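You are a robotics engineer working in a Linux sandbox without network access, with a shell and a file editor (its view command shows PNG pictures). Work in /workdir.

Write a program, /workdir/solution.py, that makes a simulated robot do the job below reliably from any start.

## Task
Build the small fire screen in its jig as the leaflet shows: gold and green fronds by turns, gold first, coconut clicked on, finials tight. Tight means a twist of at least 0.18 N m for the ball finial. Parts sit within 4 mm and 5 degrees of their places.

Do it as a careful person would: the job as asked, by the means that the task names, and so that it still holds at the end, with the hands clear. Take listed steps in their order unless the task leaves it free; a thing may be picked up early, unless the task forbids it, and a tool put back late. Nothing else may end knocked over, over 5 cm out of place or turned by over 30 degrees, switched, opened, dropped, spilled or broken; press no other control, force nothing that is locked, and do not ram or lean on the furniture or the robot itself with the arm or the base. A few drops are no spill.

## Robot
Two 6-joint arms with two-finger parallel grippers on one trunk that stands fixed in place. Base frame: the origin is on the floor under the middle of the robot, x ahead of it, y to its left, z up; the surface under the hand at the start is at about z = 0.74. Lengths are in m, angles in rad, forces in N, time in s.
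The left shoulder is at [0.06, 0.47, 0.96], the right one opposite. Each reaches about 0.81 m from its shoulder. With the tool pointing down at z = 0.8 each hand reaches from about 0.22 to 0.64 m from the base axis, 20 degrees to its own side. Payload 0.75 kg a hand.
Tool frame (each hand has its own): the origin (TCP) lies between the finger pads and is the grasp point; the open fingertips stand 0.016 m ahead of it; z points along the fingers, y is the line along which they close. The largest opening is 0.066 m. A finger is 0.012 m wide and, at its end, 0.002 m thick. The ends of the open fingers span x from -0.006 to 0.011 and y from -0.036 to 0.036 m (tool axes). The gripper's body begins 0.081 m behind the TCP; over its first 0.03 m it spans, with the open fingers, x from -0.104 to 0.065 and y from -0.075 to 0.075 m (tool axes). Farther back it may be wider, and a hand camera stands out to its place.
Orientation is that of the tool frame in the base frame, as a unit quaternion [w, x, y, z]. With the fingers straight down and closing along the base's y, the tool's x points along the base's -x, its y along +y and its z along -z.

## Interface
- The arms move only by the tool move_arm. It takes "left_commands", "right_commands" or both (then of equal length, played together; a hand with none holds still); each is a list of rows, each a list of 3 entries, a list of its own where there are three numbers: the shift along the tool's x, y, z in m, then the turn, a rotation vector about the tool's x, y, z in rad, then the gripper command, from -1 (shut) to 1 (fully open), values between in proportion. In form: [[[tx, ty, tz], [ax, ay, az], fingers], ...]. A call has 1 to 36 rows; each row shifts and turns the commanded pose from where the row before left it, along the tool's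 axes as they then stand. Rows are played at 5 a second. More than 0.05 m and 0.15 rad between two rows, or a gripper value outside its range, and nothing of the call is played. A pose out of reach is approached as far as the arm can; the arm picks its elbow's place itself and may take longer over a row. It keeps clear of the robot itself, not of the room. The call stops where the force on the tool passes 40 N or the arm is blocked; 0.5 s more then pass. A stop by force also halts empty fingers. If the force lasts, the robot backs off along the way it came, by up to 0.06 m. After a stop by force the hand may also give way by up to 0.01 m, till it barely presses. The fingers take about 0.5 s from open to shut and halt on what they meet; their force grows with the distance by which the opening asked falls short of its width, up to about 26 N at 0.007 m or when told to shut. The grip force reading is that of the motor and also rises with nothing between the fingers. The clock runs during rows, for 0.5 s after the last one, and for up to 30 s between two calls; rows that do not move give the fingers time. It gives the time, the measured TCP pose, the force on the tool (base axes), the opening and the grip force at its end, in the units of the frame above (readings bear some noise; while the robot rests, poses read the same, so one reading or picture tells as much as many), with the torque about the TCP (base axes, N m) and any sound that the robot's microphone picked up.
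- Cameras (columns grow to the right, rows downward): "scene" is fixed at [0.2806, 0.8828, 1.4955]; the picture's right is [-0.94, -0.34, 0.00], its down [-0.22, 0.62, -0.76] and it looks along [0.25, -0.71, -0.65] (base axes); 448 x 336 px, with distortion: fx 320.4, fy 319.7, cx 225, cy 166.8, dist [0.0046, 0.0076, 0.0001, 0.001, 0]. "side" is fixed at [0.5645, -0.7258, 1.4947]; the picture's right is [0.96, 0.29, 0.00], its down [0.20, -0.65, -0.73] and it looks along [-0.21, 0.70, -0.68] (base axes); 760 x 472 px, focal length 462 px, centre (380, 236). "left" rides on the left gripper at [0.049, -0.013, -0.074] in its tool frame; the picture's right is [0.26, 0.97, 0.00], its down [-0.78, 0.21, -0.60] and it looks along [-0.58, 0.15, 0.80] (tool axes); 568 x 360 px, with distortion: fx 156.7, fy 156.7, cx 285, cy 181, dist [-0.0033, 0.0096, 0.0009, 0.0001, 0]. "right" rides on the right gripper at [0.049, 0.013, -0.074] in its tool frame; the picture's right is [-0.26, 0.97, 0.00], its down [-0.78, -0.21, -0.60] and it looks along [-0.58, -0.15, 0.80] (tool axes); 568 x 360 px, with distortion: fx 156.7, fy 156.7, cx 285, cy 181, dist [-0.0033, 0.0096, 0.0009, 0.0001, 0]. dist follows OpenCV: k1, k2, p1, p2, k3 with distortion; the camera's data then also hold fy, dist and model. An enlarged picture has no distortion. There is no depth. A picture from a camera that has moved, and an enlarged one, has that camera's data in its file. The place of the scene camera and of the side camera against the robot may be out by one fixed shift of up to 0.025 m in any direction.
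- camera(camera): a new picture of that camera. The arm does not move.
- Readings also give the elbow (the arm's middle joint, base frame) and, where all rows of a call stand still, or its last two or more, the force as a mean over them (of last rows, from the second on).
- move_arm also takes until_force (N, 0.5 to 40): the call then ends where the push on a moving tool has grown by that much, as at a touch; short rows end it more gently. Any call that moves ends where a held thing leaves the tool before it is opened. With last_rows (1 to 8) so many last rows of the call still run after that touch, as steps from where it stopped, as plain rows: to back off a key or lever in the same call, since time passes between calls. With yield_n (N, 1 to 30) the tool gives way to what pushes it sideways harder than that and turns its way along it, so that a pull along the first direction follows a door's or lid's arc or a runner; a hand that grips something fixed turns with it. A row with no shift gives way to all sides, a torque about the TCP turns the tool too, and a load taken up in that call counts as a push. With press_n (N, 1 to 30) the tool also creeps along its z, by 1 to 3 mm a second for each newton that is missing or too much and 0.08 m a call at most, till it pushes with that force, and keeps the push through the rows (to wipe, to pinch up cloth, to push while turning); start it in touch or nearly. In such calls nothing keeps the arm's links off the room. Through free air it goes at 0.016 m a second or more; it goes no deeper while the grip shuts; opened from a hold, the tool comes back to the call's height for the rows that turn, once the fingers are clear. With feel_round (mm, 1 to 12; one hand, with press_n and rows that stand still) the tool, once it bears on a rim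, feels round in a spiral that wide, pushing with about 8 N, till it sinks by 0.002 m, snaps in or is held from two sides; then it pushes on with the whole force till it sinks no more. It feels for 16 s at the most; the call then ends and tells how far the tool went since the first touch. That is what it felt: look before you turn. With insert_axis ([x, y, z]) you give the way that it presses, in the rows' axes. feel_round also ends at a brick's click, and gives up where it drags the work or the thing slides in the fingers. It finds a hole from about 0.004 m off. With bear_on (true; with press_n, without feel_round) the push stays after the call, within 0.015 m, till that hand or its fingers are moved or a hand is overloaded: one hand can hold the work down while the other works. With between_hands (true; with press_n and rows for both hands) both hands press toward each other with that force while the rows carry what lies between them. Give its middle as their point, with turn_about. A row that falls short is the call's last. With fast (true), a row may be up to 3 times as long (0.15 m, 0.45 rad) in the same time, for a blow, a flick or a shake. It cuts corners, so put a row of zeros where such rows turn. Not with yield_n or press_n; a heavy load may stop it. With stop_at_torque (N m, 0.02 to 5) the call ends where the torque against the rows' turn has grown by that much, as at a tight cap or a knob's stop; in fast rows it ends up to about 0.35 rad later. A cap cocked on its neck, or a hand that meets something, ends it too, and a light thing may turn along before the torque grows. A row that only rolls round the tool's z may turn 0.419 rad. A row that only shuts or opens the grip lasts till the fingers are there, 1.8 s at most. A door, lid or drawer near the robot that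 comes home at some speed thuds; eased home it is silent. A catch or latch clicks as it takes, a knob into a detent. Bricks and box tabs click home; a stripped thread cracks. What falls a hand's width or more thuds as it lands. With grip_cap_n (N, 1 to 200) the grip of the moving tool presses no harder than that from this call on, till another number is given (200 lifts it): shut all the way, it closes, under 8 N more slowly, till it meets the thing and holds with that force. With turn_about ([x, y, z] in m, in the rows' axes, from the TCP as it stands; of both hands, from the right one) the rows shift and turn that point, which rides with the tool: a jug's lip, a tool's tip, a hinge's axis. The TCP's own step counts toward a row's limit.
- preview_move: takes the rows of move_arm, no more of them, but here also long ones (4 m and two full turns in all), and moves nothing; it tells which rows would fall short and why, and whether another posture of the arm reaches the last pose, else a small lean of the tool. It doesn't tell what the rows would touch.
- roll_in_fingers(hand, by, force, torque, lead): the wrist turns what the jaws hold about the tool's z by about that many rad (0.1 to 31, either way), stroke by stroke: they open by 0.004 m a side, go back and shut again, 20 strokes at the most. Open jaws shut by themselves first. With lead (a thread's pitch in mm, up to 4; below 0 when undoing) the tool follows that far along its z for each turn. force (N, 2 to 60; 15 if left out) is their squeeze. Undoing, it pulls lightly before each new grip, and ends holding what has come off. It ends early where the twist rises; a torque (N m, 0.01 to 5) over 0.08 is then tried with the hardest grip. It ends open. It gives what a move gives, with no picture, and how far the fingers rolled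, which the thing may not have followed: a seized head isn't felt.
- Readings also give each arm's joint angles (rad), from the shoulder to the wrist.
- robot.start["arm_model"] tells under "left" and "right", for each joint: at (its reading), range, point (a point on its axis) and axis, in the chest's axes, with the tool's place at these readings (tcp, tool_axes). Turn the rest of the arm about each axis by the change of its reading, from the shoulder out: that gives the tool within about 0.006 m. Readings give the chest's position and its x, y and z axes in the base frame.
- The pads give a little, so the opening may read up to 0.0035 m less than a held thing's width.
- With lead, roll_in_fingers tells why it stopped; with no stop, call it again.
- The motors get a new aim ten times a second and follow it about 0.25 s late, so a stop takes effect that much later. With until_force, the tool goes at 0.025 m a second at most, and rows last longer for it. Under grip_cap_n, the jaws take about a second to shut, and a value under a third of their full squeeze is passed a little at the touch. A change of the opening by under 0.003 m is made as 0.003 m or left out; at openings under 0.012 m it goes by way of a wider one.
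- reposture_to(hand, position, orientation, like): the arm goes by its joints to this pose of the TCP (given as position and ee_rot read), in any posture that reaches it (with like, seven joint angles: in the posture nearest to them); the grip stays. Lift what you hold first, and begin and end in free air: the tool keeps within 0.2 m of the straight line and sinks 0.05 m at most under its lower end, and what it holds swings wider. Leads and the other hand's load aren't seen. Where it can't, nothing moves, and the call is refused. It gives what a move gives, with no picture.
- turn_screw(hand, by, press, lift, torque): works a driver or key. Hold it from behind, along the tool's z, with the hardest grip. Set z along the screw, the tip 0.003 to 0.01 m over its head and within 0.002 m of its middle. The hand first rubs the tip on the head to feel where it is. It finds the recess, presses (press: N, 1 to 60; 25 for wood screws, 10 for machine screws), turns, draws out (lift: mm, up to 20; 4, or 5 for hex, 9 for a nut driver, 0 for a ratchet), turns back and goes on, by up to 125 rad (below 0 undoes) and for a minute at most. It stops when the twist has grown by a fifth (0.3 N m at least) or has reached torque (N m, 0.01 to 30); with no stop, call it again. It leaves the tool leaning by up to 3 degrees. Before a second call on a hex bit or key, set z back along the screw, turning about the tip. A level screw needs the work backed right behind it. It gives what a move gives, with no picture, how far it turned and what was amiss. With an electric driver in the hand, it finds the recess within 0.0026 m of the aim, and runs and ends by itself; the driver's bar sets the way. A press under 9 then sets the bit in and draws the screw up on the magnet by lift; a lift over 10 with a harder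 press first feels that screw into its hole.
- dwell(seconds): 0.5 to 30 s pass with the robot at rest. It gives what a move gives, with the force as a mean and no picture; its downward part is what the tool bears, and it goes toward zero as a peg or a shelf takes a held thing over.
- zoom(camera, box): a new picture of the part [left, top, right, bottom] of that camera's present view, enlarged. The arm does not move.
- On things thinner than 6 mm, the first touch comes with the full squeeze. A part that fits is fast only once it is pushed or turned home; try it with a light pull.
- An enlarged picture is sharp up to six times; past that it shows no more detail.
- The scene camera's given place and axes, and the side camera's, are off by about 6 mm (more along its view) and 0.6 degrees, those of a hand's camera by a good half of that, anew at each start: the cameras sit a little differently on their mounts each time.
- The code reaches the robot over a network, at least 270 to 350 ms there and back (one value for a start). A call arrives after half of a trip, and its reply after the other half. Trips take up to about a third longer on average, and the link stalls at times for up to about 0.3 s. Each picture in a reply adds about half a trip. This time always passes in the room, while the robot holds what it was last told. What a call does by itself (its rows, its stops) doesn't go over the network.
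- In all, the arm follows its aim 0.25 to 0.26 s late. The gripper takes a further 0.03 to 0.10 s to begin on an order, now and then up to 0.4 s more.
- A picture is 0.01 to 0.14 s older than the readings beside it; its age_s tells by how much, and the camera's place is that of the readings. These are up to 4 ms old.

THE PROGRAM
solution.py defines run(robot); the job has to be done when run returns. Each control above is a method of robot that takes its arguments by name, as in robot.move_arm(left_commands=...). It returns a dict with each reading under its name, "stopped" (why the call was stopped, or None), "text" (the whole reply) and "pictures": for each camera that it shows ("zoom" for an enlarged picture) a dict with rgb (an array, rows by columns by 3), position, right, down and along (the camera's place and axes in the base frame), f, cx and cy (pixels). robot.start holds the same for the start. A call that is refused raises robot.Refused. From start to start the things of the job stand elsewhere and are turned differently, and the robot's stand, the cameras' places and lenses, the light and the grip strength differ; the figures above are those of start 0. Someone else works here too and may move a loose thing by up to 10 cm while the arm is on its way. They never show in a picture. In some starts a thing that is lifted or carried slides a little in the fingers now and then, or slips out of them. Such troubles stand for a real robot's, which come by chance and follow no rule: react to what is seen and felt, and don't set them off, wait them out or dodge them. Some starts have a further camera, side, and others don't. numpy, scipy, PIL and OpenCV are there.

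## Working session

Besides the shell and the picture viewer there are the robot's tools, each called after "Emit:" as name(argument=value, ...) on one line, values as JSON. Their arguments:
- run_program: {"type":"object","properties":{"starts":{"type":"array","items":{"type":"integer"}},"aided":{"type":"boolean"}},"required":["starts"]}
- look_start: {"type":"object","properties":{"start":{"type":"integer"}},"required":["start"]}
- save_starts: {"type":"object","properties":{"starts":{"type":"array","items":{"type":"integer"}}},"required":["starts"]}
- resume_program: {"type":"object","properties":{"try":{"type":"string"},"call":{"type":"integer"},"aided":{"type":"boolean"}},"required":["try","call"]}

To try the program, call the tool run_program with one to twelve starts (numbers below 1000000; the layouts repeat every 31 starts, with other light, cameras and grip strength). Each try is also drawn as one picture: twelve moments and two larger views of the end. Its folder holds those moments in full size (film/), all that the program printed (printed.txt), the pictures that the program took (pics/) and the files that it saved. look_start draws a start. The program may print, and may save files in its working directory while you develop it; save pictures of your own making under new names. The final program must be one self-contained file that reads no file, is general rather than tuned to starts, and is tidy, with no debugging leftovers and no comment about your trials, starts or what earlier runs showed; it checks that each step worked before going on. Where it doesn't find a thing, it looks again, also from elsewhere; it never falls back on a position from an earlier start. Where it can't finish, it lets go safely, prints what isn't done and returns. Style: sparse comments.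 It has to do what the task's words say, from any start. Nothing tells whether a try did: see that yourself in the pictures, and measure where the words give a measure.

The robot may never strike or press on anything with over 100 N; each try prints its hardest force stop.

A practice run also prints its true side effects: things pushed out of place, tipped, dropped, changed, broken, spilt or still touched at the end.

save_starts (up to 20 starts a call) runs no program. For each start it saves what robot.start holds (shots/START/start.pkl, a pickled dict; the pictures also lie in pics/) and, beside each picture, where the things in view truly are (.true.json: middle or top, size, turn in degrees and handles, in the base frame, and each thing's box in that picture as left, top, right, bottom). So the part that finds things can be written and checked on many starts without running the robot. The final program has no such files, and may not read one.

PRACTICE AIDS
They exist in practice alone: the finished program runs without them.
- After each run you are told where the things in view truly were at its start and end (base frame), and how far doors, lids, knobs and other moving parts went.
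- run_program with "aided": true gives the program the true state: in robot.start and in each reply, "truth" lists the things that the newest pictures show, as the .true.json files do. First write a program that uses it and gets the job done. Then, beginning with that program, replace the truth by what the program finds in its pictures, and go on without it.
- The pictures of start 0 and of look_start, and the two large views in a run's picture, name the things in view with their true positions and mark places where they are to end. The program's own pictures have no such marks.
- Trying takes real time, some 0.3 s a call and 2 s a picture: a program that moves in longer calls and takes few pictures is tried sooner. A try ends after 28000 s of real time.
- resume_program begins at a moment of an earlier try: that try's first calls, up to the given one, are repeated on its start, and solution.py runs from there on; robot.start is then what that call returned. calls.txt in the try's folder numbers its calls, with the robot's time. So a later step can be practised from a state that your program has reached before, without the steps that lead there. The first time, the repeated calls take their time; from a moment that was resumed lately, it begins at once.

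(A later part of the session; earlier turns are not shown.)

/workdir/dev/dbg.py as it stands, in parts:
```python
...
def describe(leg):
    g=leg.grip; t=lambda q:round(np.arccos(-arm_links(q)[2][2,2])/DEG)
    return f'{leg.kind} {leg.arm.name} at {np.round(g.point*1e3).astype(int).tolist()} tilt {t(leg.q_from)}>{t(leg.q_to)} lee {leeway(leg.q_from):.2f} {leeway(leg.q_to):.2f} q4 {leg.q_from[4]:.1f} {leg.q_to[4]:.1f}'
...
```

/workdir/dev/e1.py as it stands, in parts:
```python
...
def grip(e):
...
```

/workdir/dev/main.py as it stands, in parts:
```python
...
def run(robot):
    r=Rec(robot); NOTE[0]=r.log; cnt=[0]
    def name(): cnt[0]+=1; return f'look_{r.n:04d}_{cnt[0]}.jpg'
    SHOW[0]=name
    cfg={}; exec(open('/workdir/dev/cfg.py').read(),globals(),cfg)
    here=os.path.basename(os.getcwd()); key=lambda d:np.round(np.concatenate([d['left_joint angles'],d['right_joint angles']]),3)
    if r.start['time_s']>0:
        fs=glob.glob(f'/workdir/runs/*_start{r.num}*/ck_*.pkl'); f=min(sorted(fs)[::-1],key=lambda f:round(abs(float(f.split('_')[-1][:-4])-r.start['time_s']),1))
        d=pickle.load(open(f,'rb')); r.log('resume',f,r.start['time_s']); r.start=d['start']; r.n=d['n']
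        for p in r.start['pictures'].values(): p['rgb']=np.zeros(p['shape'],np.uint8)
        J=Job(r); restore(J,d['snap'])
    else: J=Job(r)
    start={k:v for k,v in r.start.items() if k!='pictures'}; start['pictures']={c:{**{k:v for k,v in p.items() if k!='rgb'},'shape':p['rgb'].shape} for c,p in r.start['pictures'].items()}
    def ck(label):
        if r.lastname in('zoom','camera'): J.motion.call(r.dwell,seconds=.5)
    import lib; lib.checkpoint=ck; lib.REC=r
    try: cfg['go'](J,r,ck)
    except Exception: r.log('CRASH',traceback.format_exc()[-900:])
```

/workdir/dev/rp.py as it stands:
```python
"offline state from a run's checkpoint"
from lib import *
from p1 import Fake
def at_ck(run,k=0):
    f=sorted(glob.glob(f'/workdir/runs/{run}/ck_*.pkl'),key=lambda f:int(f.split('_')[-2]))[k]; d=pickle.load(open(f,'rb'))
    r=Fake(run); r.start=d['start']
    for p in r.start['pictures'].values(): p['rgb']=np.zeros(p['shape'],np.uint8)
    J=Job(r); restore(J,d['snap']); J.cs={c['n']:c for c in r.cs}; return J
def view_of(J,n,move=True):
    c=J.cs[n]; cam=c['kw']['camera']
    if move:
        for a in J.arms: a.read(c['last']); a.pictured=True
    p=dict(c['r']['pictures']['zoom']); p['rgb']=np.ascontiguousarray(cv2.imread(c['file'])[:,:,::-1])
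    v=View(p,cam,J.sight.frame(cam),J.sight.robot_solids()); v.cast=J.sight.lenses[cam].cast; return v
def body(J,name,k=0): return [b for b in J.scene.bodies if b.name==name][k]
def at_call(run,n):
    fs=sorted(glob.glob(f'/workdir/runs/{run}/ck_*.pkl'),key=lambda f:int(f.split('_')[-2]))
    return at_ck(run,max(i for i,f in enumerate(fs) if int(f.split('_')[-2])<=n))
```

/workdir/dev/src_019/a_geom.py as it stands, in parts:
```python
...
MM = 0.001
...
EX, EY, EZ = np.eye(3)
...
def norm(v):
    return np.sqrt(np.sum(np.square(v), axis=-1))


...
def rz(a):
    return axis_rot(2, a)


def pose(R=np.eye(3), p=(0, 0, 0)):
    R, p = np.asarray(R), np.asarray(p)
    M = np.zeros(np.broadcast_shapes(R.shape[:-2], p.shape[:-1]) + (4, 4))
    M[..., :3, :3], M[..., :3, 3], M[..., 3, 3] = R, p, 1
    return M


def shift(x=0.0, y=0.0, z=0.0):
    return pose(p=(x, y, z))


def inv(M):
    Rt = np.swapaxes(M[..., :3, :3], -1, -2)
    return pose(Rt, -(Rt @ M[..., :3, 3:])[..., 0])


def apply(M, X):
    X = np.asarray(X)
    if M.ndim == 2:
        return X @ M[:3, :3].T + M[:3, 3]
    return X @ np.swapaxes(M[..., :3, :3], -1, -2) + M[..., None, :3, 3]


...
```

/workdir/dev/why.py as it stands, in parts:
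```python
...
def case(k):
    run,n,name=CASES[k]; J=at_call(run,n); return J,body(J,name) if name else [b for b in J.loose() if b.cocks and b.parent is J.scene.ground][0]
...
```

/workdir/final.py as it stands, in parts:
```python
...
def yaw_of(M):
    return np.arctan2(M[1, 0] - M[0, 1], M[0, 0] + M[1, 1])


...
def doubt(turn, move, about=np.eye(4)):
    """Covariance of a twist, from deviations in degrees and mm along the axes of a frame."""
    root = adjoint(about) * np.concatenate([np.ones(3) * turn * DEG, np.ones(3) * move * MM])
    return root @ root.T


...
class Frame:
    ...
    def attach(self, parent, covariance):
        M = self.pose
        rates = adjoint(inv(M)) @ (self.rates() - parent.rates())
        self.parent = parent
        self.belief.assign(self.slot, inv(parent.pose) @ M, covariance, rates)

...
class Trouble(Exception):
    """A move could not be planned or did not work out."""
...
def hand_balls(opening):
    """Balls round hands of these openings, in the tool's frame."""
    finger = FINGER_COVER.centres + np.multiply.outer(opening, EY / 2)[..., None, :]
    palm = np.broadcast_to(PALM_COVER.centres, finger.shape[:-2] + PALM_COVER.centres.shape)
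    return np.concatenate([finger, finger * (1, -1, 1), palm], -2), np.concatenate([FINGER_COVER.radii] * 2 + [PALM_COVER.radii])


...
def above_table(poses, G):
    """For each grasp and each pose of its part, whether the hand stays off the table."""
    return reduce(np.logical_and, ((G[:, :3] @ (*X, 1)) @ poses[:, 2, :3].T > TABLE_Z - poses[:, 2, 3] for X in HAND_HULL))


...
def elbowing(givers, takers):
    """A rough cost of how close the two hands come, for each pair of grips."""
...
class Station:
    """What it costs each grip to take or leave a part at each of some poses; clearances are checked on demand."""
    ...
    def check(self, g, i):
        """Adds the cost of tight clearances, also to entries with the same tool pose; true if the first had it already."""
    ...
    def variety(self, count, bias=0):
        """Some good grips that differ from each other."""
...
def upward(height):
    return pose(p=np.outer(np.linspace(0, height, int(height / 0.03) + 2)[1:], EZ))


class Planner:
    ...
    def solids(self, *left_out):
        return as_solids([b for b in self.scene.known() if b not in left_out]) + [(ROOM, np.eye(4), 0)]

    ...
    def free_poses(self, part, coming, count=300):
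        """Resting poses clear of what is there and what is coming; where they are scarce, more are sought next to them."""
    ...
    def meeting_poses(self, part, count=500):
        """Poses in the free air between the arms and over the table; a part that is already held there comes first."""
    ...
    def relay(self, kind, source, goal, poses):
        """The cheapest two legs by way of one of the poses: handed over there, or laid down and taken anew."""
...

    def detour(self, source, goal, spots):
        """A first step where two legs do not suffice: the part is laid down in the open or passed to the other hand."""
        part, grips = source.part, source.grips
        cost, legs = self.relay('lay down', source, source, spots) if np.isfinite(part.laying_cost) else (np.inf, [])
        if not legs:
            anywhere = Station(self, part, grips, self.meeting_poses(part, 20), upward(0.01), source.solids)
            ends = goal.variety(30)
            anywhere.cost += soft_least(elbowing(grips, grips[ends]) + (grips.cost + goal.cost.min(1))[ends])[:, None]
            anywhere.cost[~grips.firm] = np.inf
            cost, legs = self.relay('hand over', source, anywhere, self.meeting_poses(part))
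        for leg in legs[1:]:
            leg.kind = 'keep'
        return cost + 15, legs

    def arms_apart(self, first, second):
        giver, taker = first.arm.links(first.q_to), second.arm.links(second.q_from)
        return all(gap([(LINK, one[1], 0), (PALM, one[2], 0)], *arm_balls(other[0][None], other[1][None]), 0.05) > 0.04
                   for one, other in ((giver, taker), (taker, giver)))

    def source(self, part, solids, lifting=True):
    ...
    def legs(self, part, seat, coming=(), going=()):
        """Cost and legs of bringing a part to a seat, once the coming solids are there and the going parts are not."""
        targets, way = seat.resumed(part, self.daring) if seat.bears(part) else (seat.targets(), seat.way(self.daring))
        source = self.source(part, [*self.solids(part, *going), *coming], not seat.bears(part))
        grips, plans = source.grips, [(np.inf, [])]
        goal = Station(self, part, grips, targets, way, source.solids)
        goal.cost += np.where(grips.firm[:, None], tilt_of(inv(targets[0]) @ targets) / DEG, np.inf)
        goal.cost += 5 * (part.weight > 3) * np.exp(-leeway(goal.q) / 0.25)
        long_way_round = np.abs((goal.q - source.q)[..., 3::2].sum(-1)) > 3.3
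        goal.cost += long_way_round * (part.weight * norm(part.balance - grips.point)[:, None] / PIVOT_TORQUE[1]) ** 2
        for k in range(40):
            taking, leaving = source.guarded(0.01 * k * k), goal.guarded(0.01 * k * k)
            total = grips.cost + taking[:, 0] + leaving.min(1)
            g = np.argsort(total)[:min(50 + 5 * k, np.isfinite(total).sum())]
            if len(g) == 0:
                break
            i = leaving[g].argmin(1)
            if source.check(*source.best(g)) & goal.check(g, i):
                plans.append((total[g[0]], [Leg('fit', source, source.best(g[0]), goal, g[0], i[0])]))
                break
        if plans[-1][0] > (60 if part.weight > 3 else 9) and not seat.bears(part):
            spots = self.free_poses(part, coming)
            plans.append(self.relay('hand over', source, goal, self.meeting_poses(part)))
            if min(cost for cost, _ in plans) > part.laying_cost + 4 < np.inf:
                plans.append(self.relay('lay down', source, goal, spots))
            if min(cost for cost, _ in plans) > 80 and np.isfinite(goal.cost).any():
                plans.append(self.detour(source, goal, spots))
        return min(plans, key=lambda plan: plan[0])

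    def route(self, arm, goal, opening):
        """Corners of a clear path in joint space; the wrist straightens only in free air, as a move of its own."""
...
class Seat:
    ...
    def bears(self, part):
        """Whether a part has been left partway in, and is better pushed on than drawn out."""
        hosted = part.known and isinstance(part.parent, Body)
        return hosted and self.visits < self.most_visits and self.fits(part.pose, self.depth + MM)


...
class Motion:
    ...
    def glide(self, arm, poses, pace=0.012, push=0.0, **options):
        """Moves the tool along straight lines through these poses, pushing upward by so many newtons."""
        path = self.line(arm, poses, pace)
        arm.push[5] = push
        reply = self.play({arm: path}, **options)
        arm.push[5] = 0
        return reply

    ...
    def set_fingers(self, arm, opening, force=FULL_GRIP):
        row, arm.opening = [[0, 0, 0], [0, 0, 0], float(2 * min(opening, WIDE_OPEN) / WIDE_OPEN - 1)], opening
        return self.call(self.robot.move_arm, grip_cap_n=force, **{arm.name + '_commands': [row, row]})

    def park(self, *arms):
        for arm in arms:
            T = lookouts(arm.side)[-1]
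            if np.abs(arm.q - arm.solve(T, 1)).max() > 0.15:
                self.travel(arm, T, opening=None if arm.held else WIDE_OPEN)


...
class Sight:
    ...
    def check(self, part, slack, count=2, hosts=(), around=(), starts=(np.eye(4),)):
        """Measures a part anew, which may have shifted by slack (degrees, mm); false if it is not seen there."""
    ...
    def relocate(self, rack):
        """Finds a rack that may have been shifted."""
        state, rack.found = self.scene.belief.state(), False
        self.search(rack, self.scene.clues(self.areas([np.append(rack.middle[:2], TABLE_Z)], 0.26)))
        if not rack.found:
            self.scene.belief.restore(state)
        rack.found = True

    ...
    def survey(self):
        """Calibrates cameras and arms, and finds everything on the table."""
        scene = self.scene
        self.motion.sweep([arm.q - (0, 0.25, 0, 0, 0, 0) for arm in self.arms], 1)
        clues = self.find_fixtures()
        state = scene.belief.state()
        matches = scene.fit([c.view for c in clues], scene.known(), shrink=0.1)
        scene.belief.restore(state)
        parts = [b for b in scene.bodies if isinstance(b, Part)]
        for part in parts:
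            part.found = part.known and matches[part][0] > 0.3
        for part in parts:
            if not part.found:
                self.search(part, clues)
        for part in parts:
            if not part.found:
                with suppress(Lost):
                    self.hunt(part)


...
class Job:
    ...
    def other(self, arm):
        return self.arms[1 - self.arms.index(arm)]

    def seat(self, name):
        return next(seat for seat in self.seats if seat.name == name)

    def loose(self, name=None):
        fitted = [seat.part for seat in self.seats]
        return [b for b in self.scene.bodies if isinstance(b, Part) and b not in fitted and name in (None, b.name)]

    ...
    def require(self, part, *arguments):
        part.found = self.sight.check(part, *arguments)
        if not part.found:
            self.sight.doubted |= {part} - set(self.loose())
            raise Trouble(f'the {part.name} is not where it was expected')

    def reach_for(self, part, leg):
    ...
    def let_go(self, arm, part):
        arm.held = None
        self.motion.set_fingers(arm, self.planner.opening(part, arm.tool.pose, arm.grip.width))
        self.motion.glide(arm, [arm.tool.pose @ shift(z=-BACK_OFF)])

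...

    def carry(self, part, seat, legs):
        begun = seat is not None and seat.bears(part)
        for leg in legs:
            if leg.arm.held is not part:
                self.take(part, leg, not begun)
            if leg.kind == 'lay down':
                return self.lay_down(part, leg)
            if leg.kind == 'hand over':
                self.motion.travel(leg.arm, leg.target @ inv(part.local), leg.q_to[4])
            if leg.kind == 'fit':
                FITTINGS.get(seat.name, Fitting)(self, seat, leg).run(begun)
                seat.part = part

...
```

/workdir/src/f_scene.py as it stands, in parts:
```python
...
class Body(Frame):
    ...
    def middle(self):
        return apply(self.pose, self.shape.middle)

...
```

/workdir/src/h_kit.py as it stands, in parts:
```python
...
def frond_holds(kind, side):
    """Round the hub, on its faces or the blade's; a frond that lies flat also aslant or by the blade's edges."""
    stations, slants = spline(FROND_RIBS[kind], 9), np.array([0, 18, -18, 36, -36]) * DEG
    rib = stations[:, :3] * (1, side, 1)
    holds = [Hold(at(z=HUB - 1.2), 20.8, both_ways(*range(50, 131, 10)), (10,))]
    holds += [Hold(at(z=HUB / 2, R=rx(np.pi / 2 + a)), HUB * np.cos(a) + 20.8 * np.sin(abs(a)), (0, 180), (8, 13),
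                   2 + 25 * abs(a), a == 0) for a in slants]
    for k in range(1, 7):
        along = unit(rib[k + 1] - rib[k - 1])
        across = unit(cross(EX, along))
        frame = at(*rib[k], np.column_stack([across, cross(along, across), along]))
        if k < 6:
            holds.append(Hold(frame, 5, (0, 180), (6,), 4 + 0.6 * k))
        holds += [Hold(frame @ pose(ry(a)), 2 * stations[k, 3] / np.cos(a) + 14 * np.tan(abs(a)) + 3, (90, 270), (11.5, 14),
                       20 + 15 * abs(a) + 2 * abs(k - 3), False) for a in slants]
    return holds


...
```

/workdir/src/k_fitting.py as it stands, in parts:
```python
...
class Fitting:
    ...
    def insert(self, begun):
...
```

View /workdir/v/a.png

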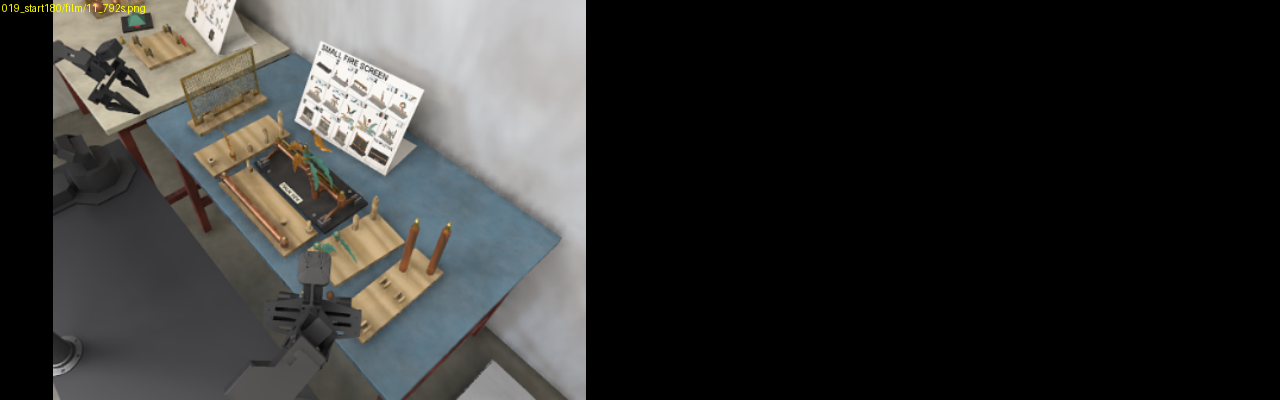

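```bash
cd /workdir && grep -a "grip .*frond [0-9]" runs/01[3-9]_*/log.txt | grep -v " 20.8$\| 5.0$" | cut -c6-100; ./lv 17 118 372 420 170 | grep -v "glide\|^.* -- \|level" | uniq | head -24; grep -a "travel\|glide" runs/019_start180/log.txt | tail -9 | cut -c1-150; grep -n "def room_shape" -A8 src/b_models.py
```

```text
016_start46/log.txt:[345 558s c54] grip rising gold frond 28.8 28.8
016_start48/log.txt:[292 501s c62] grip arching gold frond 29.6 30.2
016_start48/log.txt:[429 760s c84] grip rising green frond 0.0 28.8
016_start48/log.txt:[445 790s c88] grip rising green frond 0.0 24.6
016_start48/log.txt:[455 810s c90] grip rising green frond 0.0 24.6
016_start48/log.txt:[463 828s c92] grip rising green frond 0.0 28.8
016_start48/log.txt:[471 842s c93] grip rising green frond 0.0 24.6
016_start48/log.txt:[480 861s c95] grip rising green frond 27.9 24.6
016_start48/log.txt:[488 879s c98] grip rising green frond 0.0 27.7
016_start48/log.txt:[496 898s c100] grip rising green frond 28.6 24.6
016_start48/log.txt:[504 916s c102] grip rising green frond 0.0 27.7
016_start48/log.txt:[513 935s c104] grip rising green frond 0.0 27.7
016_start48/log.txt:[521 952s c106] grip rising green frond 0.0 24.6
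016_start54/log.txt:[415 746s c74] grip rising gold frond 28.5 28.8
016_start54/log.txt:[456 826s c81] grip rising green frond 0.0 28.8
016_start54/log.txt:[464 843s c83] grip rising green frond 0.0 24.6
016_start54/log.txt:[472 862s c85] grip rising green frond 0.0 24.6
016_start54/log.txt:[481 883s c87] grip rising green frond 28.5 28.8
016_start54/log.txt:[527 972s c94] grip upright gold frond 23.0 22.0
016_start55/log.txt:[384 664s c68] grip rising gold frond 12.8 28.8
016_start55/log.txt:[397 697s c83] grip rising gold frond 0.0 27.7
016_start55/log.txt:[422 744s c99] grip rising gold frond 28.6 28.8
016_start55/log.txt:[442 786s c106] grip rising gold frond 7.4 8.0
016_start57/log.txt:[365 629s c72] grip rising gold frond 28.7 28.8
016_start58/log.txt:[409 698s c65] grip rising green frond 28.4 28.8
016_start58/log.txt:[457 784s c72] grip upright gold frond 23.1 22.0
016_start58/log.txt:[521 930s c89] grip upright green frond 22.7 22.0
016_start59/log.txt:[383 581s c56] grip rising gold frond 28.6 24.6
016_start59/log.txt:[391 599s c57] grip rising gold frond 29.1 27.7
016_start59/log.txt:[411 632s c62] grip rising gold frond 7.3 8.0
016_start59/log.txt:[465 737s c69] grip rising green frond 0.0 28.8
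016_start59/log.txt:[474 755s c70] grip rising green frond 28.0 27.7
016_start59/log.txt:[494 790s c75] grip rising green frond 12.0 28.8
016_start59/log.txt:[507 822s c83] grip rising green frond 19.3 28.8
016_start59/log.txt:[514 841s c87] grip rising green frond 0.0 27.7
016_start59/log.txt:[526 874s c96] grip rising green frond 28.3 28.8
016_start60/log.txt:[377 664s c64] grip rising gold frond 28.5 28.8
016_start60/log.txt:[414 734s c70] grip rising green frond 28.2 28.8
016_start60/log.txt:[434 770s c79] grip rising green frond 28.1 28.8
016_start60/log.txt:[497 896s c93] grip upright gold frond 23.1 22.0
016_start61/log.txt:[399 684s c60] grip rising green frond 28.4 28.8
016_start61/log.txt:[420 723s c68] grip rising green frond 28.6 28.8
016_start63/log.txt:[277 484s c48] grip arching gold frond 0.0 30.2
016_start63/log.txt:[287 502s c50] grip arching gold frond 0.0 28.8
016_start63/log.txt:[300 525s c51] grip arching gold frond 29.8 28.8
016_start63/log.txt:[370 642s c58] grip rising gold frond 28.6 28.8
016_start63/log.txt:[409 721s c65] grip rising green frond 28.2 28.8
016_start72/log.txt:[341 565s c68] grip rising gold frond 7.0 8.0
016_start72/log.txt:[350 585s c69] grip rising gold frond 0.0 28.8
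016_start72/log.txt:[358 604s c72] grip rising gold frond 0.0 27.7
016_start72/log.txt:[371 630s c79] grip rising gold frond 28.4 24.6
016_start72/log.txt:[379 649s c82] grip rising gold frond 0.0 24.6
016_start72/log.txt:[387 668s c86] grip rising gold frond 29.2 27.7
016_start72/log.txt:[436 753s c92] grip rising green frond 28.0 28.8
017_start103/log.txt:[398 614s c60] grip rising gold frond 7.5 14.0
017_start118/log.txt:[377 654s c74] grip rising gold frond 25.7 24.3
018_start134/log.txt:[365 617s c85] grip rising gold frond 7.3 14.0
019_start177/log.txt:[283 528s c117] grip drooping green frond 7.3 18.7
019_start177/log.txt:[314 601s c143] grip drooping green frond 0.0 24.9
019_start180/log.txt:[390 759s c144] grip rising gold frond 24.8 24.3
374 look rising gold frond [ld] [-0.1 -0.2 -0.3] [-0. 0.9 -0.3] rising go:0.83 easel:1.00
377 grip rising gold frond 25.7 24.3
378 STOP move_arm stopped in row 4 (left hand): the held thing left the tool; the coanded pose is now the measured one
378 TROUBLE a move was stopped: the rising gold frond slipped out
386 find rising gold frond [([0.89, 1798.57])] [(2.2, [664, 318, 750]), (1.8, [656, 317, 758]), (1.6, [731, 259, 749]), (1.6, [731, 262, 748]), (1.6, [724, 264, 752]), (1
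386 plan rising gold frond [inf inf] []
386 TROUBLE no grip brings the rising gold frond to its place
387 plan rising gold frond [inf inf] []
387 TROUBLE no grip brings the rising gold frond to its place
387 plan rising gold frond [inf inf] []
387 TROUBLE no grip brings the rising gold frond to its place
387 plan rising gold frond [inf inf] []
387 TROUBLE no grip brings the rising gold frond to its place
387 plan rising gold frond [inf inf] []
387 TROUBLE no grip brings the rising gold frond to its place
387 plan rising gold frond [inf inf] []
387 TROUBLE no grip brings the rising gold frond to its place
387 plan rising gold frond [inf inf] []
387 TROUBLE no grip brings the rising gold frond to its place
387 plan rising gold frond [inf inf] []
387 TROUBLE no grip brings the rising gold frond to its place
387 plan rising gold frond [inf inf] []
387 TROUBLE no grip brings the rising gold frond to its place
387 plan rising gold frond [inf inf] []
[374 700s c123]   glide -3 [-1.   0.7 -2. ]mm [ 0.6 -0.  -0.1]deg [-0.5 -0.1  0.8] [ 0.06 -0.02  0.02] 
[375 702s c123]   glide -3 [-1.   0.6 -0.2]mm [ 0.5 -0.1 -0.1]deg [-0.9  0.5  1.5] [ 0.1  -0.01  0.09] 
[376 703s c123]   glide 0.0 [-0.9 -0.2  1. ]mm [-0.  -0.3 -0.5]deg [-3.5  2.7  0.7] [ 0.12 -0.03  0.04] 
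[380 708s c123]   glide 0.0 [0.7 2.  1.5]mm [-0.1 -0.2  0. ]deg [ 5.2 -1.4 -1.3] [ 0.05 -0.03  0.09] 
[385 752s c144] travel left 3 37 [0.3 0.1 2.2]mm [-0.2 -0.2 -0.3]deg [-0.32  0.98  0.95  0.02  0.66  0.26]
[388 756s c144]   glide 0.0 [-0.1  0.8  1.3]mm [ 0.2 -0.3 -0.1]deg [-6.   2.5  1.4] [-0.03 -0.12  0.01] 
[389 757s c144]   glide 0.0 [ 2.6 -0.1  6.4]mm [ 0.1 -0.4 -0.2]deg [-10.6   3.3   7.5] [ 0.01  0.03 -0.11] 
[391 762s c144]   glide 0 [-0.5 -0.  -0. ]mm [ 0.1  0.  -0.3]deg [ 2.3 -0.3 -1.8] [-0.06 -0.09 -0.01] 
[395 772s c145] travel left 2 14 [-0.   2.3  1.7]mm [-0.5 -0.5  0.4]deg [-0.11 -0.98  2.33 -0.47  1.17  0.72]
63:def room_shape():
64-    table, stand = box(TABLE, 150, 1500, -1500, 1500, 500, 740), box(ROBOT, -500, 200, -800, 800, 500, 840)
65-    return [table, stand, box(OTHER, 940, 1500, -1500, 1500, 500, 2000), box(ROBOT, -500, 110, -90, 90, 500, 2000)]
66-
67-
68-def rail_body():
69-    h = 24.2
70-    eye = lathe(COPPER, (7.5, 0), (12.5, 0), (12.5, h), (7.5, h)).at(y=160)
71-    return [*mirrored(1, eye), rod(COPPER, 10.9, -152, 152).at(z=h / 2, R=rx(90 * DEG))]
```

```bash
cd /workdir && cat > dev/t.py <<'E'
import sys; sys.path.insert(0,'/workdir/dev'); from ed import sub
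sub('g_plan','''    def arms_apart(self, first, second):''','''    def slides(self, part, solids, count=1500):
        """Poses nearby to which a lying frond can slide without leaving what it lies on."""
        moves, X = self.rng.normal(size=(count, 3)) * (0.025, 0.025, 0.4), apply(part.pose, part.dots) + 5 * MM * EZ
        steps = [pose(rz(k * moves[:, 2]), part.middle + k * moves * (1, 1, 0)) @ pose(p=-part.middle) for k in (0.3, 0.65, 1)]
        clear = gap(solids, np.concatenate([apply(step, X) for step in steps], 1), 0, MM)
        M = steps[-1][clear > 0] @ part.pose
        for point in (0 * EZ, part.balance):
            M = M[gap(solids, apply(M, point[None]) - 0.017 * EZ, 0, MM) < 0] if len(M) else M
        return np.concatenate([part.pose[None], M[:300]])

    def drag(self, source):
        """A frond that lies flat where its hub cannot be had is pinched by its blade and slid into the open."""
        part, grips, pinches = source.part, source.grips, copy(source)
        by_hub, level = norm(grips.point) < 0.015, np.abs(grips.pose[:, :3, 1] @ part.pose[2, :3]) < 0.3
        pinches.cost, pinches.checked = np.where((by_hub | grips.firm)[:, None], np.inf, source.cost), source.checked.copy()
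        anywhere = self.anywhere(source)
        anywhere.cost[~(by_hub & level)] = np.inf
        return self.relay('drag', pinches, anywhere, self.slides(part, source.solids))[1][:1]

    def arms_apart(self, first, second):''',
'''    def detour(self, source, goal, spots):''','''    def anywhere(self, source):
        """The goal of holding a part firmly in the free air."""
        goal = Station(self, source.part, source.grips, self.meeting_poses(source.part, 20), upward(0.01), source.solids)
        goal.cost[~source.grips.firm] = np.inf
        return goal

    def detour(self, source, goal, spots):''',
'''            anywhere = Station(self, part, grips, self.meeting_poses(part, 20), upward(0.01), source.solids)
            ends = goal.variety(30)
''','''            anywhere, ends = self.anywhere(source), goal.variety(30)
''','''            anywhere.cost[~grips.firm] = np.inf
            cost, legs''','''            cost, legs''',
'''                plans.append(self.detour(source, goal, spots))
''','''                plans.append(self.detour(source, goal, spots))
            if min(cost for cost, _ in plans) > 30 and part.cocks and part.parent is self.scene.ground:
                plans += [(30, [leg]) for leg in self.drag(source)]
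''')
sub('l_job','''    def carry(self, part, seat, legs):
        begun = seat is not None and seat.bears(part)
        for leg in legs:
''','''    def drag(self, part, leg):
        arm, motion, move = leg.arm, self.motion, leg.target @ inv(part.pose)
        motion.park(self.other(arm))
        self.reach_for(part, leg)
        motion.set_fingers(arm, leg.grip.width - 6 * MM, 8)
        part.attach(arm.tool, doubt(4, 2, leg.grip.pose))
        with suppress(Trouble):
            motion.glide(arm, [shift(z=MM) @ arm.tool.pose, shift(z=MM) @ move @ arm.tool.pose], 0.004)
        part.attach(self.scene.ground, 0)
        part.shunned.append(leg.grip.pose)
        arm.grip = leg.grip
        self.let_go(arm, part)
        self.require(part, (2, 2))

    def carry(self, part, seat, legs):
        begun = seat is not None and seat.bears(part)
        for leg in legs:
            if leg.kind == 'drag':
                return self.drag(part, leg)
''',
'''            if not part.found:
                raise Trouble(f'the {part.name} is not seen in the fingers')
            if gap(''','''            for rack in [b for b in self.sight.doubted if not isinstance(b, Part)]:
                self.sight.relocate(rack)
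            if not part.found:
                raise Trouble(f'the {part.name} is not seen in the fingers')
            if gap(''')
E
python dev/t.py; head -22 src/a_geom.py; sed -n 45,82p src/k_fitting.py
```

```text
"""Builds the small fire screen in its jig with two arms, guided by shape models fitted to the pictures."""
import itertools
from collections import Counter, namedtuple
from contextlib import suppress
from functools import cached_property, reduce

import cv2
import numpy as np
from scipy.interpolate import CubicSpline
from scipy.sparse.csgraph import dijkstra
from scipy.spatial import ConvexHull, KDTree
from scipy.spatial.distance import cdist
from scipy.spatial.transform import Rotation

TABLE_Z = 0.74
MM = 0.001
DEG = np.pi / 180
EX, EY, EZ = np.eye(3)
OTHER, TABLE, WOOD, DARK, STEEL, WHITE, COPPER, BRASS, BRONZE, GOLD, GREEN, ROBOT, MESH = range(13)


# ---------------------------------------------------------------- geometry

    def partway(self):
        """Whether a part that has stalled is far enough in to be let go and gripped anew."""
        return self.seated(max(self.seat.depth / 2, self.seat.depth - 0.014))

    def run(self, begun):
        seat, M = self.seat, self.part.pose
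        seat.visits = seat.visits + 1 if begun else 1
        (height, aside, _), turn = seat.misfit(M), apart(seat.pose() @ self.spin, M)[1]
        if not begun and (height > seat.depth + 0.03 or aside > 0.02 or turn > 15 * DEG or self.bend * self.arm.q[4] < 0):
            self.arrive()
        try:
            self.insert(begun)
        except Trouble:
            if not (self.arm.held and self.engaged()):
                self.withdraw()
                raise
        self.finish()

    def insert(self, begun):
        for attempt in range(3):
            if attempt or not begun:
                self.hover()
            if self.enter() or self.partway():
                return
            self.withdraw()
        raise Trouble(f'the {self.part.name} does not go in')

    def withdraw(self):
        for height in np.arange(self.height, self.seat.depth + HOVER, 7 * MM) if self.arm.held else ():
            self.motion.glide(self.arm, [self.tool_at(height + 7 * MM)], 0.005, push=3)

    def arrive(self):
        seat, moves = self.seat, self.seat.approach()
        self.motion.travel(self.arm, self.tool_for(moves[-1] @ seat.pose()), self.bend)
        for stretch in [moves[2:-1], moves[:2]] if len(moves) > 1 else [moves[:0]]:
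            self.look((1.5, 1), 3, [seat.pose() @ self.spin])
            if len(stretch):
```

```bash
cd /workdir && cat > dev/t.py <<'E'
import sys; sys.path.insert(0,'/workdir/dev'); from ed import sub
sub('a_geom','from functools import','from copy import copy\nfrom functools import')
sub('g_plan','''            pair += elbowing(grips[a], grips[b])
''','''            middle.cost[:len(a)] += np.outer(~grips.firm[a], 10 - 10 * poses[:, 2, :3] @ source.part.pose[2, :3])
            pair += elbowing(grips[a], grips[b])
''')
sub('i_motion',"0.03 if arm.held else 0.04)","0.015 + 0.015 * arm.grip.firm if arm.held else 0.04)")
E
python dev/t.py; cat > dev/t.py <<'E'
from why import *
for k in map(int,sys.argv[1:]):
  for dare in (0,1,2,3):
    J,part=case(k); J.planner.daring=dare*MM; seat=J.seat(part.name); t=time.time(); NOTE[0]=lambda *a:0
    if k==6:
        for b in J.loose():
            if 'droop' in b.name or 'arching' in b.name or b.name=='trunk': b.found=False
    c,legs=J.planner.legs(part,seat); print(k,dare,round(c,1),[describe(l)[:45] for l in legs],round(time.time()-t))
    if legs and legs[0].kind=='drag':
        D=legs[0].target@inv(part.pose); print('   hub moves',((legs[0].target-part.pose)[:3,3]*1e3).round(),round(yaw_of(D)/DEG))
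        part.put(J.scene.ground,legs[0].target,0); c,legs=J.planner.legs(part,seat); print('   then',round(c,1),[describe(l)[:45] for l in legs])
E
cd dev; (python t.py 1 3 6 > /tmp/o1 2>&1 &) ; python t.py 4 5 2 2>&1 | tail -30; sleep 5; cat /tmp/o1
```

```text
4 0 inf [] 17
4 1 inf [] 16
4 2 inf [] 16
4 3 30 ['drag right at [-10, -42, -21] tilt 6>6 lee 0.'] 20
   hub moves [ 29. -55.   0.] 0
   then 30.0 ['hand over right at [0, 0, 4] tilt 5>48 lee 0.', 'keep left at [-11, -47, -32] tilt 88>37 lee 0']
5 0 inf [] 18
5 1 inf [] 18
5 2 inf [] 18
5 3 inf [] 18
2 0 inf [] 7
2 1 inf [] 7
2 2 inf [] 7
2 3 inf [] 6
1 0 inf [] 9
1 1 inf [] 9
1 2 inf [] 8
1 3 51.7 ['hand over left at [-12, 76, 28] tilt 31>36 le', 'fit right at [0, 0, 7] tilt 73>85 lee 0.40 0.'] 6
3 0 inf [] 10
3 1 52.6 ['hand over right at [0, 0, 4] tilt 11>14 lee 0', 'keep left at [-11, -50, -43] tilt 78>42 lee 0'] 11
3 2 49.3 ['hand over right at [0, 0, 4] tilt 13>18 lee 0', 'keep left at [-11, -50, -43] tilt 78>42 lee 0'] 11
3 3 34.3 ['hand over right at [0, 0, 4] tilt 10>47 lee 0', 'keep left at [-11, -50, -43] tilt 64>72 lee 0'] 12
6 0 30 ['drag left at [-12, 88, 27] tilt 24>24 lee 0.1'] 12
   hub moves [ 2. 25.  0.] -15
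   then 30 ['drag left at [-12, 88, 27] tilt 36>36 lee 0.2']
6 1 30 ['drag left at [-12, 88, 27] tilt 24>24 lee 0.1'] 13
   hub moves [ 2. 25.  0.] -15
   then 30 ['drag left at [-12, 88, 27] tilt 36>36 lee 0.2']
6 2 41.8 ['hand over left at [0, 0, 4] tilt 50>49 lee 0.', 'keep right at [-12, 76, 28] tilt 101>50 lee 0'] 11
6 3 30 ['drag left at [-5, 31, 10] tilt 24>25 lee 0.39'] 13
   hub moves [-14.  46.   0.] -42
   then 30 ['drag left at [-7, 42, 16] tilt 10>9 lee 0.30 ']
```

```bash
cd /workdir && cat > dev/t2.py <<'E'
import sys; sys.path.insert(0,'/workdir/dev'); from ed import sub
sub('g_plan','''            if min(cost for cost, _ in plans) > 80 and np.isfinite(goal.cost).any():
                plans.append(self.detour(source, goal, spots))
            if min(cost for cost, _ in plans) > 30 and part.cocks and part.parent is self.scene.ground:
                plans += [(30, [leg]) for leg in self.drag(source)]
''','''            if min(cost for cost, _ in plans) > (25 if flat else 80) and np.isfinite(goal.cost).any():
                plans.append(self.detour(source, goal, spots))
            if min(cost for cost, _ in plans) > 60 and flat:
                plans += [(60, [leg]) for leg in self.drag(source)]
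''','''            spots = self.free_poses(part, coming)
            plans.append(self.relay('hand''','''            spots, flat = self.free_poses(part, coming), part.cocks and part.parent is self.scene.ground
            plans.append(self.relay('hand''')
sub('h_kit',"20 + 15 * abs(a) + 2","60 + 15 * abs(a) + 2")
E
python dev/t2.py; cat > dev/t2.py <<'E'
from why import *
J,part=case(1); P=J.planner; P.daring=3*MM
src=P.source(part,P.solids(part)); grips=src.grips
M=P.slides(part,src.solids,4000); print(len(M))
by_hub, level = norm(grips.point) < 0.015, np.abs(grips.pose[:, :3, 1] @ part.pose[2, :3]) < 0.3
for nm,sel in(('firm',grips.firm),('slant',~grips.firm)):
  G=grips[by_hub&level&sel&(grips.arm==0)&above_table(M[:1],grips.pose)[:,0]]; print(len(G))
  st=Station(P,part,G,M,upward(.025),src.solids); g,i=np.nonzero(np.isfinite(st.cost)); print(len(g),'in reach'); k=P.rng.permutation(len(g))[:2500]; g,i=g[k],i[k]
  for c in range(0,len(g),200): st.check(g[c:c+200],i[c:c+200])
  ok=np.isfinite(st.cost[g,i]); print(nm,ok.sum())
  for a,b in sorted(zip(g[ok],i[ok]),key=lambda e:st.cost[e])[:6]: print(round(G.width[a]*1e3),round(st.cost[a,b],1),(M[b,:2,3]*1e3).round(),round(yaw_of(M[b]@inv(part.pose))/DEG),(M[b]@G.pose[a])[:3,2].round(2))
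E
cd dev; python t2.py
```

```text
301
137
13369 in reach
firm 0
548
44982 in reach
slant 3
14 5.4 [697. 284.] -11 [ 0.4   0.04 -0.92]
14 5.5 [697. 294.] -17 [ 0.35  0.02 -0.93]
19 6.7 [648. 315.] 4 [ 0.17  0.26 -0.95]
```

```bash
cd /workdir && cat > dev/t2.py <<'E'
import sys; sys.path.insert(0,'/workdir/dev'); from ed import sub
sub('g_plan','''    def guarded(self, surcharge):''','''    def weed(self):
        """Strikes out the entries where the hand plainly has no room."""
        entries, (X, radii) = np.argwhere(np.isfinite(self.cost)), hand_balls(0.02)
        for g, i in np.array_split(entries.T, len(entries) // 500 + 1, axis=1) if len(entries) else ():
            clear = gap(self.solids, apply(self.poses[i] @ self.grips.pose[g], X[::2]), 0.6 * radii[::2], 0)
            self.cost[g, i] += np.where(clear > -3 * MM, 0, np.inf)

    def guarded(self, surcharge):''',
'''        for k in range(30):
            cost = middle.guarded''','''        if kind == 'drag':
            middle.weed()
        for k in range(30):
            cost = middle.guarded''',
'''        by_hub, level = norm(grips.point) < 0.015, np.abs(grips.pose[:, :3, 1] @ part.pose[2, :3]) < 0.3
''','''        by_hub, from_above = norm(grips.point) < 0.015, grips.pose[:, :3, 2] @ part.pose[2, :3] < -0.8
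''',"anywhere.cost[~(by_hub & level)] = np.inf",
"anywhere.cost += np.where(by_hub & from_above & (grips.width < 0.02), -0.8 * grips.cost, np.inf)[:, None]",
'''        """The goal of holding a part firmly in the free air."""
        goal = Station(self, source.part, source.grips, self.meeting_poses(source.part, 20), upward(0.01), source.solids)
        goal.cost[~source.grips.firm] = np.inf
        return goal
''','''        """The goal of holding a part in the free air."""
        return Station(self, source.part, source.grips, self.meeting_poses(source.part, 20), upward(0.01), source.solids)
''','''            cost, legs = self.relay('hand over', source, anywhere''','''            anywhere.cost[~grips.firm] = np.inf
            cost, legs = self.relay('hand over', source, anywhere''')
E
python dev/t2.py; cd dev; sed -i 's/in (0,1,2,3)/in (0,2,3,3)/' t.py; sed -i 's/J.planner.daring=dare\*MM;/J.planner.daring=dare*MM; J.planner.rng.random(int(time.time())%1000);/' t.py; (python t.py 1 6 > /tmp/o1 2>&1 &) ; python t.py 3 4 2>&1 | tail -30; sleep 1; cat /tmp/o1
```

```text
3 0 inf [] 11
3 2 50.0 ['hand over right at [0, 0, 4] tilt 12>13 lee 0', 'keep left at [-11, -50, -43] tilt 79>66 lee 0'] 10
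3 3 34.8 ['hand over right at [0, 0, 4] tilt 10>42 lee 0', 'keep left at [-11, -50, -43] tilt 48>45 lee 0'] 10
3 3 34.5 ['hand over right at [0, 0, 4] tilt 10>33 lee 0', 'keep left at [-11, -50, -43] tilt 95>90 lee 0'] 10
4 0 inf [] 16
4 2 inf [] 16
4 3 60 ['drag right at [-10, -42, -21] tilt 9>9 lee 0.'] 21
   hub moves [ 41. -52.   0.] 3
   then 30.6 ['hand over right at [0, 0, 4] tilt 12>67 lee 0', 'keep left at [-11, -50, -43] tilt 40>33 lee 0']
4 3 60 ['drag right at [-11, -50, -43] tilt 26>26 lee '] 21
   hub moves [ 38. -14.   0.] -22
   then 30.7 ['hand over right at [0, 0, 4] tilt 13>59 lee 0', 'keep left at [-11, -50, -43] tilt 36>35 lee 0']
1 0 inf [] 8
1 2 inf [] 8
1 3 90.6 ['hand over left at [-12, 76, 28] tilt 31>38 le', 'fit right at [0, 0, 7] tilt 80>85 lee 0.45 0.'] 9
1 3 90.2 ['hand over left at [-12, 76, 28] tilt 31>42 le', 'fit right at [0, 0, 7] tilt 82>85 lee 0.62 0.'] 9
6 0 42.6 ['hand over left at [0, 0, 4] tilt 50>54 lee 0.', 'keep right at [-11, 64, 26] tilt 104>79 lee 0'] 7
6 2 43.0 ['hand over left at [0, 0, 4] tilt 50>55 lee 0.', 'keep right at [-12, 76, 28] tilt 95>40 lee 0.'] 7
6 3 42.4 ['hand over left at [0, 0, 4] tilt 50>53 lee 0.', 'keep right at [-11, 64, 26] tilt 82>78 lee 0.'] 7
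6 3 41.6 ['hand over left at [0, 0, 4] tilt 50>48 lee 0.', 'keep right at [-11, 64, 26] tilt 103>41 lee 0'] 7
```

```bash
cd /workdir && cat > dev/t2.py <<'E'
from why import *
import lib
J,part=case(1); P=J.planner; P.daring=3*MM
src=P.source(part,P.solids(part)); grips=src.grips
w=Station.weed; keep=[]
def weed(s):
    n=np.isfinite(s.cost).sum(); t=time.time(); w(s); print('weed',n,np.isfinite(s.cost).sum(),time.time()-t); keep.append(s)
Station.weed=weed
print(P.drag(src)); s=keep[0]; hub=norm(s.grips.point)<.015; print(hub.sum(),(~hub).sum(),s.checked.sum())
g,i=np.nonzero(np.isfinite(s.cost)&~s.checked); t=time.time()
for c in range(0,len(g),200): s.check(g[c:c+200],i[c:c+200])
print(len(g),time.time()-t)
A,B=s.cost[~hub].min(0),s.cost[hub].min(0)
f=lambda k:((s.poses[k,:2,3]*1e3).round().tolist(),round(yaw_of(s.poses[k]@inv(part.pose))/DEG))
print('pinch ok',[f(k) for k in np.flatnonzero(np.isfinite(A))][:20],np.isfinite(A).sum()); print('hub ok',[f(k) for k in np.flatnonzero(np.isfinite(B))])
for G,w in zip(s.grips.pose[~hub],s.grips.width[~hub]): print((part.pose@G)[:3,2].round(2),(part.pose@G)[:3,1].round(2),(G[:3,3]*1e3).round(),w)
E
cd dev; python t2.py | cut -c1-700 | head -20
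```

```text
weed 3203 81 0.19576048851013184
[]
100 1 20
61 0.14226055145263672
pinch ok [([665.0, 319.0], 0), ([661.0, 310.0], -5), ([664.0, 321.0], -12), ([667.0, 317.0], -8), ([656.0, 324.0], 8), ([659.0, 316.0], -8), ([658.0, 318.0], -6), ([660.0, 308.0], -4), ([655.0, 323.0], 13), ([663.0, 315.0], -7), ([659.0, 321.0], 6), ([672.0, 320.0], -15), ([672.0, 319.0], -14), ([653.0, 322.0], 11), ([653.0, 326.0], 9), ([668.0, 321.0], -13), ([673.0, 313.0], -19), ([653.0, 308.0], -4), ([660.0, 310.0], -10), ([656.0, 312.0], -5)] 25
hub ok [([698.0, 301.0], -14), ([712.0, 296.0], -12), ([697.0, 304.0], -14)]
[ 0.49 -0.16 -0.86] [0.49 0.86 0.12] [-24.  69.  28.] 0.024309374999999998
```

```bash
cd /workdir && sed -i 's/(90, 270), (11.5, 14),/(90, 270), (13, 17),/' src/h_kit.py && cd dev && python t2.py | cut -c1-300 | head -16; python t.py 1
```

```text
weed 3378 236 0.20512032508850098
[]
100 3 41
195 0.39083242416381836
pinch ok [([665.0, 319.0], 0), ([668.0, 324.0], 9), ([661.0, 310.0], -5), ([664.0, 321.0], -12), ([658.0, 320.0], 10), ([667.0, 317.0], -8), ([678.0, 310.0], -20), ([662.0, 313.0], 8), ([656.0, 324.0], 8), ([666.0, 322.0], 2), ([659.0, 316.0], -8), ([658.0, 318.0], -6), ([672.0, 319.0], 0), ([670.0,
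hub ok [([698.0, 301.0], -14), ([712.0, 296.0], -12), ([697.0, 304.0], -14)]
[ 0.49 -0.16 -0.86] [0.49 0.86 0.12] [-26.  67.  27.] 0.024309374999999998
[ 0.52 -0.18 -0.83] [0.49 0.86 0.12] [-26.  66.  27.] 0.024309374999999998
[ 0.55 -0.25 -0.8 ] [0.54 0.83 0.12] [-25.  78.  26.] 0.02584431844900654
1 0 inf [] 8
1 2 87.4 ['hand over left at [-12, 76, 28] tilt 31>11 le', 'fit right at [0, 0, 7] tilt 52>85 lee 0.15 0.'] 9
1 3 84.5 ['hand over left at [-12, 76, 28] tilt 31>24 le', 'fit right at [0, 0, 7] tilt 74>85 lee 0.11 0.'] 9
1 3 84.8 ['hand over left at [-12, 76, 28] tilt 31>54 le', 'fit right at [0, 0, 7] tilt 98>85 lee 0.19 0.'] 10
```

```bash
cd /workdir && sed -i 's/10 - 10 \* poses/20 - 20 * poses/' src/g_plan.py && python build.py && python dev/lint.py | head -4; cat dev/kin; cut -c1-260 dev/p5.py
```

```text
2991 lines; longest 130 ; over 130: 0
once: ['__getitem__', '__len__']
attrs never read: set()
unused in way {'daring'}
unused in resumed {'daring'}
#!/bin/bash
cd /workdir/dev; python p5.py ${A:-31 32 33 34 35 36} "$@" > /tmp/o1 2>&1 & python p5.py ${B:-37 38 39 40 41 42} "$@" >/tmp/o2 2>&1; wait; cat /tmp/o1 /tmp/o2 | tail -30
"kinematic run: perfect tracking, no pictures"
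from p1 import *
import lib,traceback
def getworld(n):
    if '_' not in n: return world(n)
    from rp import at_ck
    n,k=(n+'@0').split('@')[:2]; return at_ck(n.replace('_','_start'),int(k))
def kin(J,only,log):
    M=J.motion; clock=[0]; want=[0]
    def reply(stop=None,text=''): return {'stopped':stop,'text':text,**{a+k:[0,0,0] for a in('left','right') for k in('_wrist_force','_wrist_torque','_gripper_force')}}
    def play(paths,opening=None,**o):
        clock[0]+=.2*max(map(len,paths.values()))+.9
        for a,p in paths.items():
            if opening is not None: a.width=a.opening=opening
            setq(a,p[-1])
        M.heard+=' click'
        if o and log[-1][:1]!='~': log.extend(['','~%d'%(6*max(map(len,paths.values())))])
        r=reply('torque' if 'stop_at_torque' in o else None)
        for a in('left','right'): r[a+'_wrist_torque']=[0,0,.4]
        return r
    def call(control,**k):
        if 'like' in k: a=J.sight.hands[k['hand']]; setq(a,np.delete(k['like'],2)*a.signs); clock[0]+=3
        return reply()
    def fingers(a,o,f=0): a.opening=o; a.width=o or want[0]; setq(a,a.q); clock[0]+=1.5; return reply()
    take=J.take
    def take2(part,leg,l): want[0]=leg.grip.width; log.append(leg.arm.name[0].upper()+{'fit':'','lay down':'_','hand over':'>','keep':'k'}[leg.kind]); take(part,leg,l)
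    def press(a,f):
        if a.held and a.held.name=='coconut': setq(a,a.solve(shift(z=-J.seats[12].misfit(a.held.pose)[0])@a.tool.pose))
        M.heard+=' click'; return reply()
    def check(p,*a,**k):
        if p.name=='finial' and isinstance(p.parent,Body): p.put(p.parent,at(z=227.5),doubt(1,1))
        clock[0]+=2; return True
    M.play,M.call,M.set_fingers,M.press,J.take,J.sight.check=play,call,fingers,press,take2,check
    M.robot.reposture_to=M.robot.move_arm=M.robot.dwell=None
    def hunt(p,l=0): raise Trouble('?')
    J.sight.hunt=hunt; lib.print=lambda e:log.append('!'+str(e).replace('the ','')[:28]+'!')
    out=[]
    for seat in [None]+J.seats:
        name=seat.name if seat else 'clear'; t=time.time(); log.clear()
        if not only or any(o in name for o in only):
            J.planner.daring=0.
            for _ in range(8):
                try:
                    if name=='plain rail' and not _:
                        keep=NOTE[0]; NOTE[0]=lambda *a: a[0]=='rock' and log.extend(['',f'{a[2]:.1f} {a[3] and (a[3][0][0],a[3][1],a[3][2][1:].tolist())} ']); rock_panel(J,1,.002)
                        r=J.loose(name)[0]; was=r.parent,r.local.copy(); h=seat.hosts[0].part; r.put(h,inv(h.pose)@shift(-.004)@seat.pose(.011),0); rock_panel(J,-1,.0075); r.put(*was,0); NOTE[0]=keep
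                    J.fill(seat) if seat else J.clear_jig()
                except Trouble as e: lib.print(e)
                ok=seat.part if seat else J.jig_clear
                if ok: break
            if len([l for l in log if l[:1] not in '~'])>2 or not ok or time.time()-t>8: out.append(''.join(w[:2] for w in name.split()[:2])+':'+''.join(log)+('' if ok else ' FAIL')+(f'({time.time()-t:.0f}s)' if time.time()-t>8 else ''))
        if seat and not seat.part:
            for a in J.arms: a.held=None; a.width=.066; setq(a,a.solve(lookouts(a.side)[-1],1))
            part=[b for b in J.scene.bodies if b.name==seat.name and b not in[s.part for s in J.seats]][0]
            h=seat.hosts[0].part; part.put(h,inv(h.pose)@seat.pose(),doubt(.1,.1)); part.found=True; seat.part=part
    return ' '.join(out)+f' sim {clock[0]:.0f}'
if __name__=='__main__':
  ns=[a for a in sys.argv[1:] if a[0].isdigit()]
  for n in ns:
    J=getworld(n); NOTE[0]=print if len(ns)==1 else lambda *a:0; t=time.time()
    try: print(n,J.scene.jig.pose[:2,3],kin(J,[a for a in sys.argv[1:] if not a[0].isdigit()],[]),'cpu',round(time.time()-t),flush=True)
    except Exception: print(n," ".join(traceback.format_exc()[-300:].split()))
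```

```bash
cd /workdir/dev && python - <<'E'
import glob
for run,n in (('019_start177',306),('019_start180',383)):
    fs=sorted(glob.glob(f'/workdir/runs/{run}/ck_*.pkl'),key=lambda f:int(f.split('_')[-2]))
    print(run.replace('start','')+'@%d'%max(i for i,f in enumerate(fs) if int(f.split('_')[-2])<=n),file=open('/tmp/w'+run[-3:],'w'))
E
(timeout 200 python p5.py $(cat /tmp/w177) $(cat /tmp/w177) "drooping green" > /tmp/o1 2>&1;  timeout 100 python p5.py $(cat /tmp/w180) $(cat /tmp/w180) "rising gold" >> /tmp/o1 2>&1 ) & timeout 220 python p5.py 019_183@0 35 > /tmp/o2 2>&1; wait; cat /tmp/o1 /tmp/o2 | cut -c1-500
```

```text
019_177@10 [0.54 0.07] drgr: FAIL(164s) sim 146 cpu 164
019_180@11 [0.58 0.11] rigo:!no grip brings rising gold f!L>RkL(20s) sim 97 cpu 20
019_180@11 [0.58 0.11] rigo:!no grip brings rising gold f!L>RkL(20s) sim 97 cpu 20
019_183@0 [0.59 0.11] rigo:L>RkL(8s) upgr:R>LkR(10s) plra:2.6 ('l', [0.47, -0.17, -0.87], [89.0, 192.0]) 0.4 ('l', [1.0, -0.0, 0.0], [116.0, 160.0]) L sim 1312 cpu 62
35 [0.59 0.05] argo:L>RkL argr:R>LkR(8s) rigo:L>RkL upgo:L>RkL(8s) plra:3.3 ('l', [0.38, -0.33, -0.87], [87.0, 190.0]) 0.4 ('l', [0.99, -0.02, -0.1], [120.0, 163.0]) L sim 1398 cpu 68
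```

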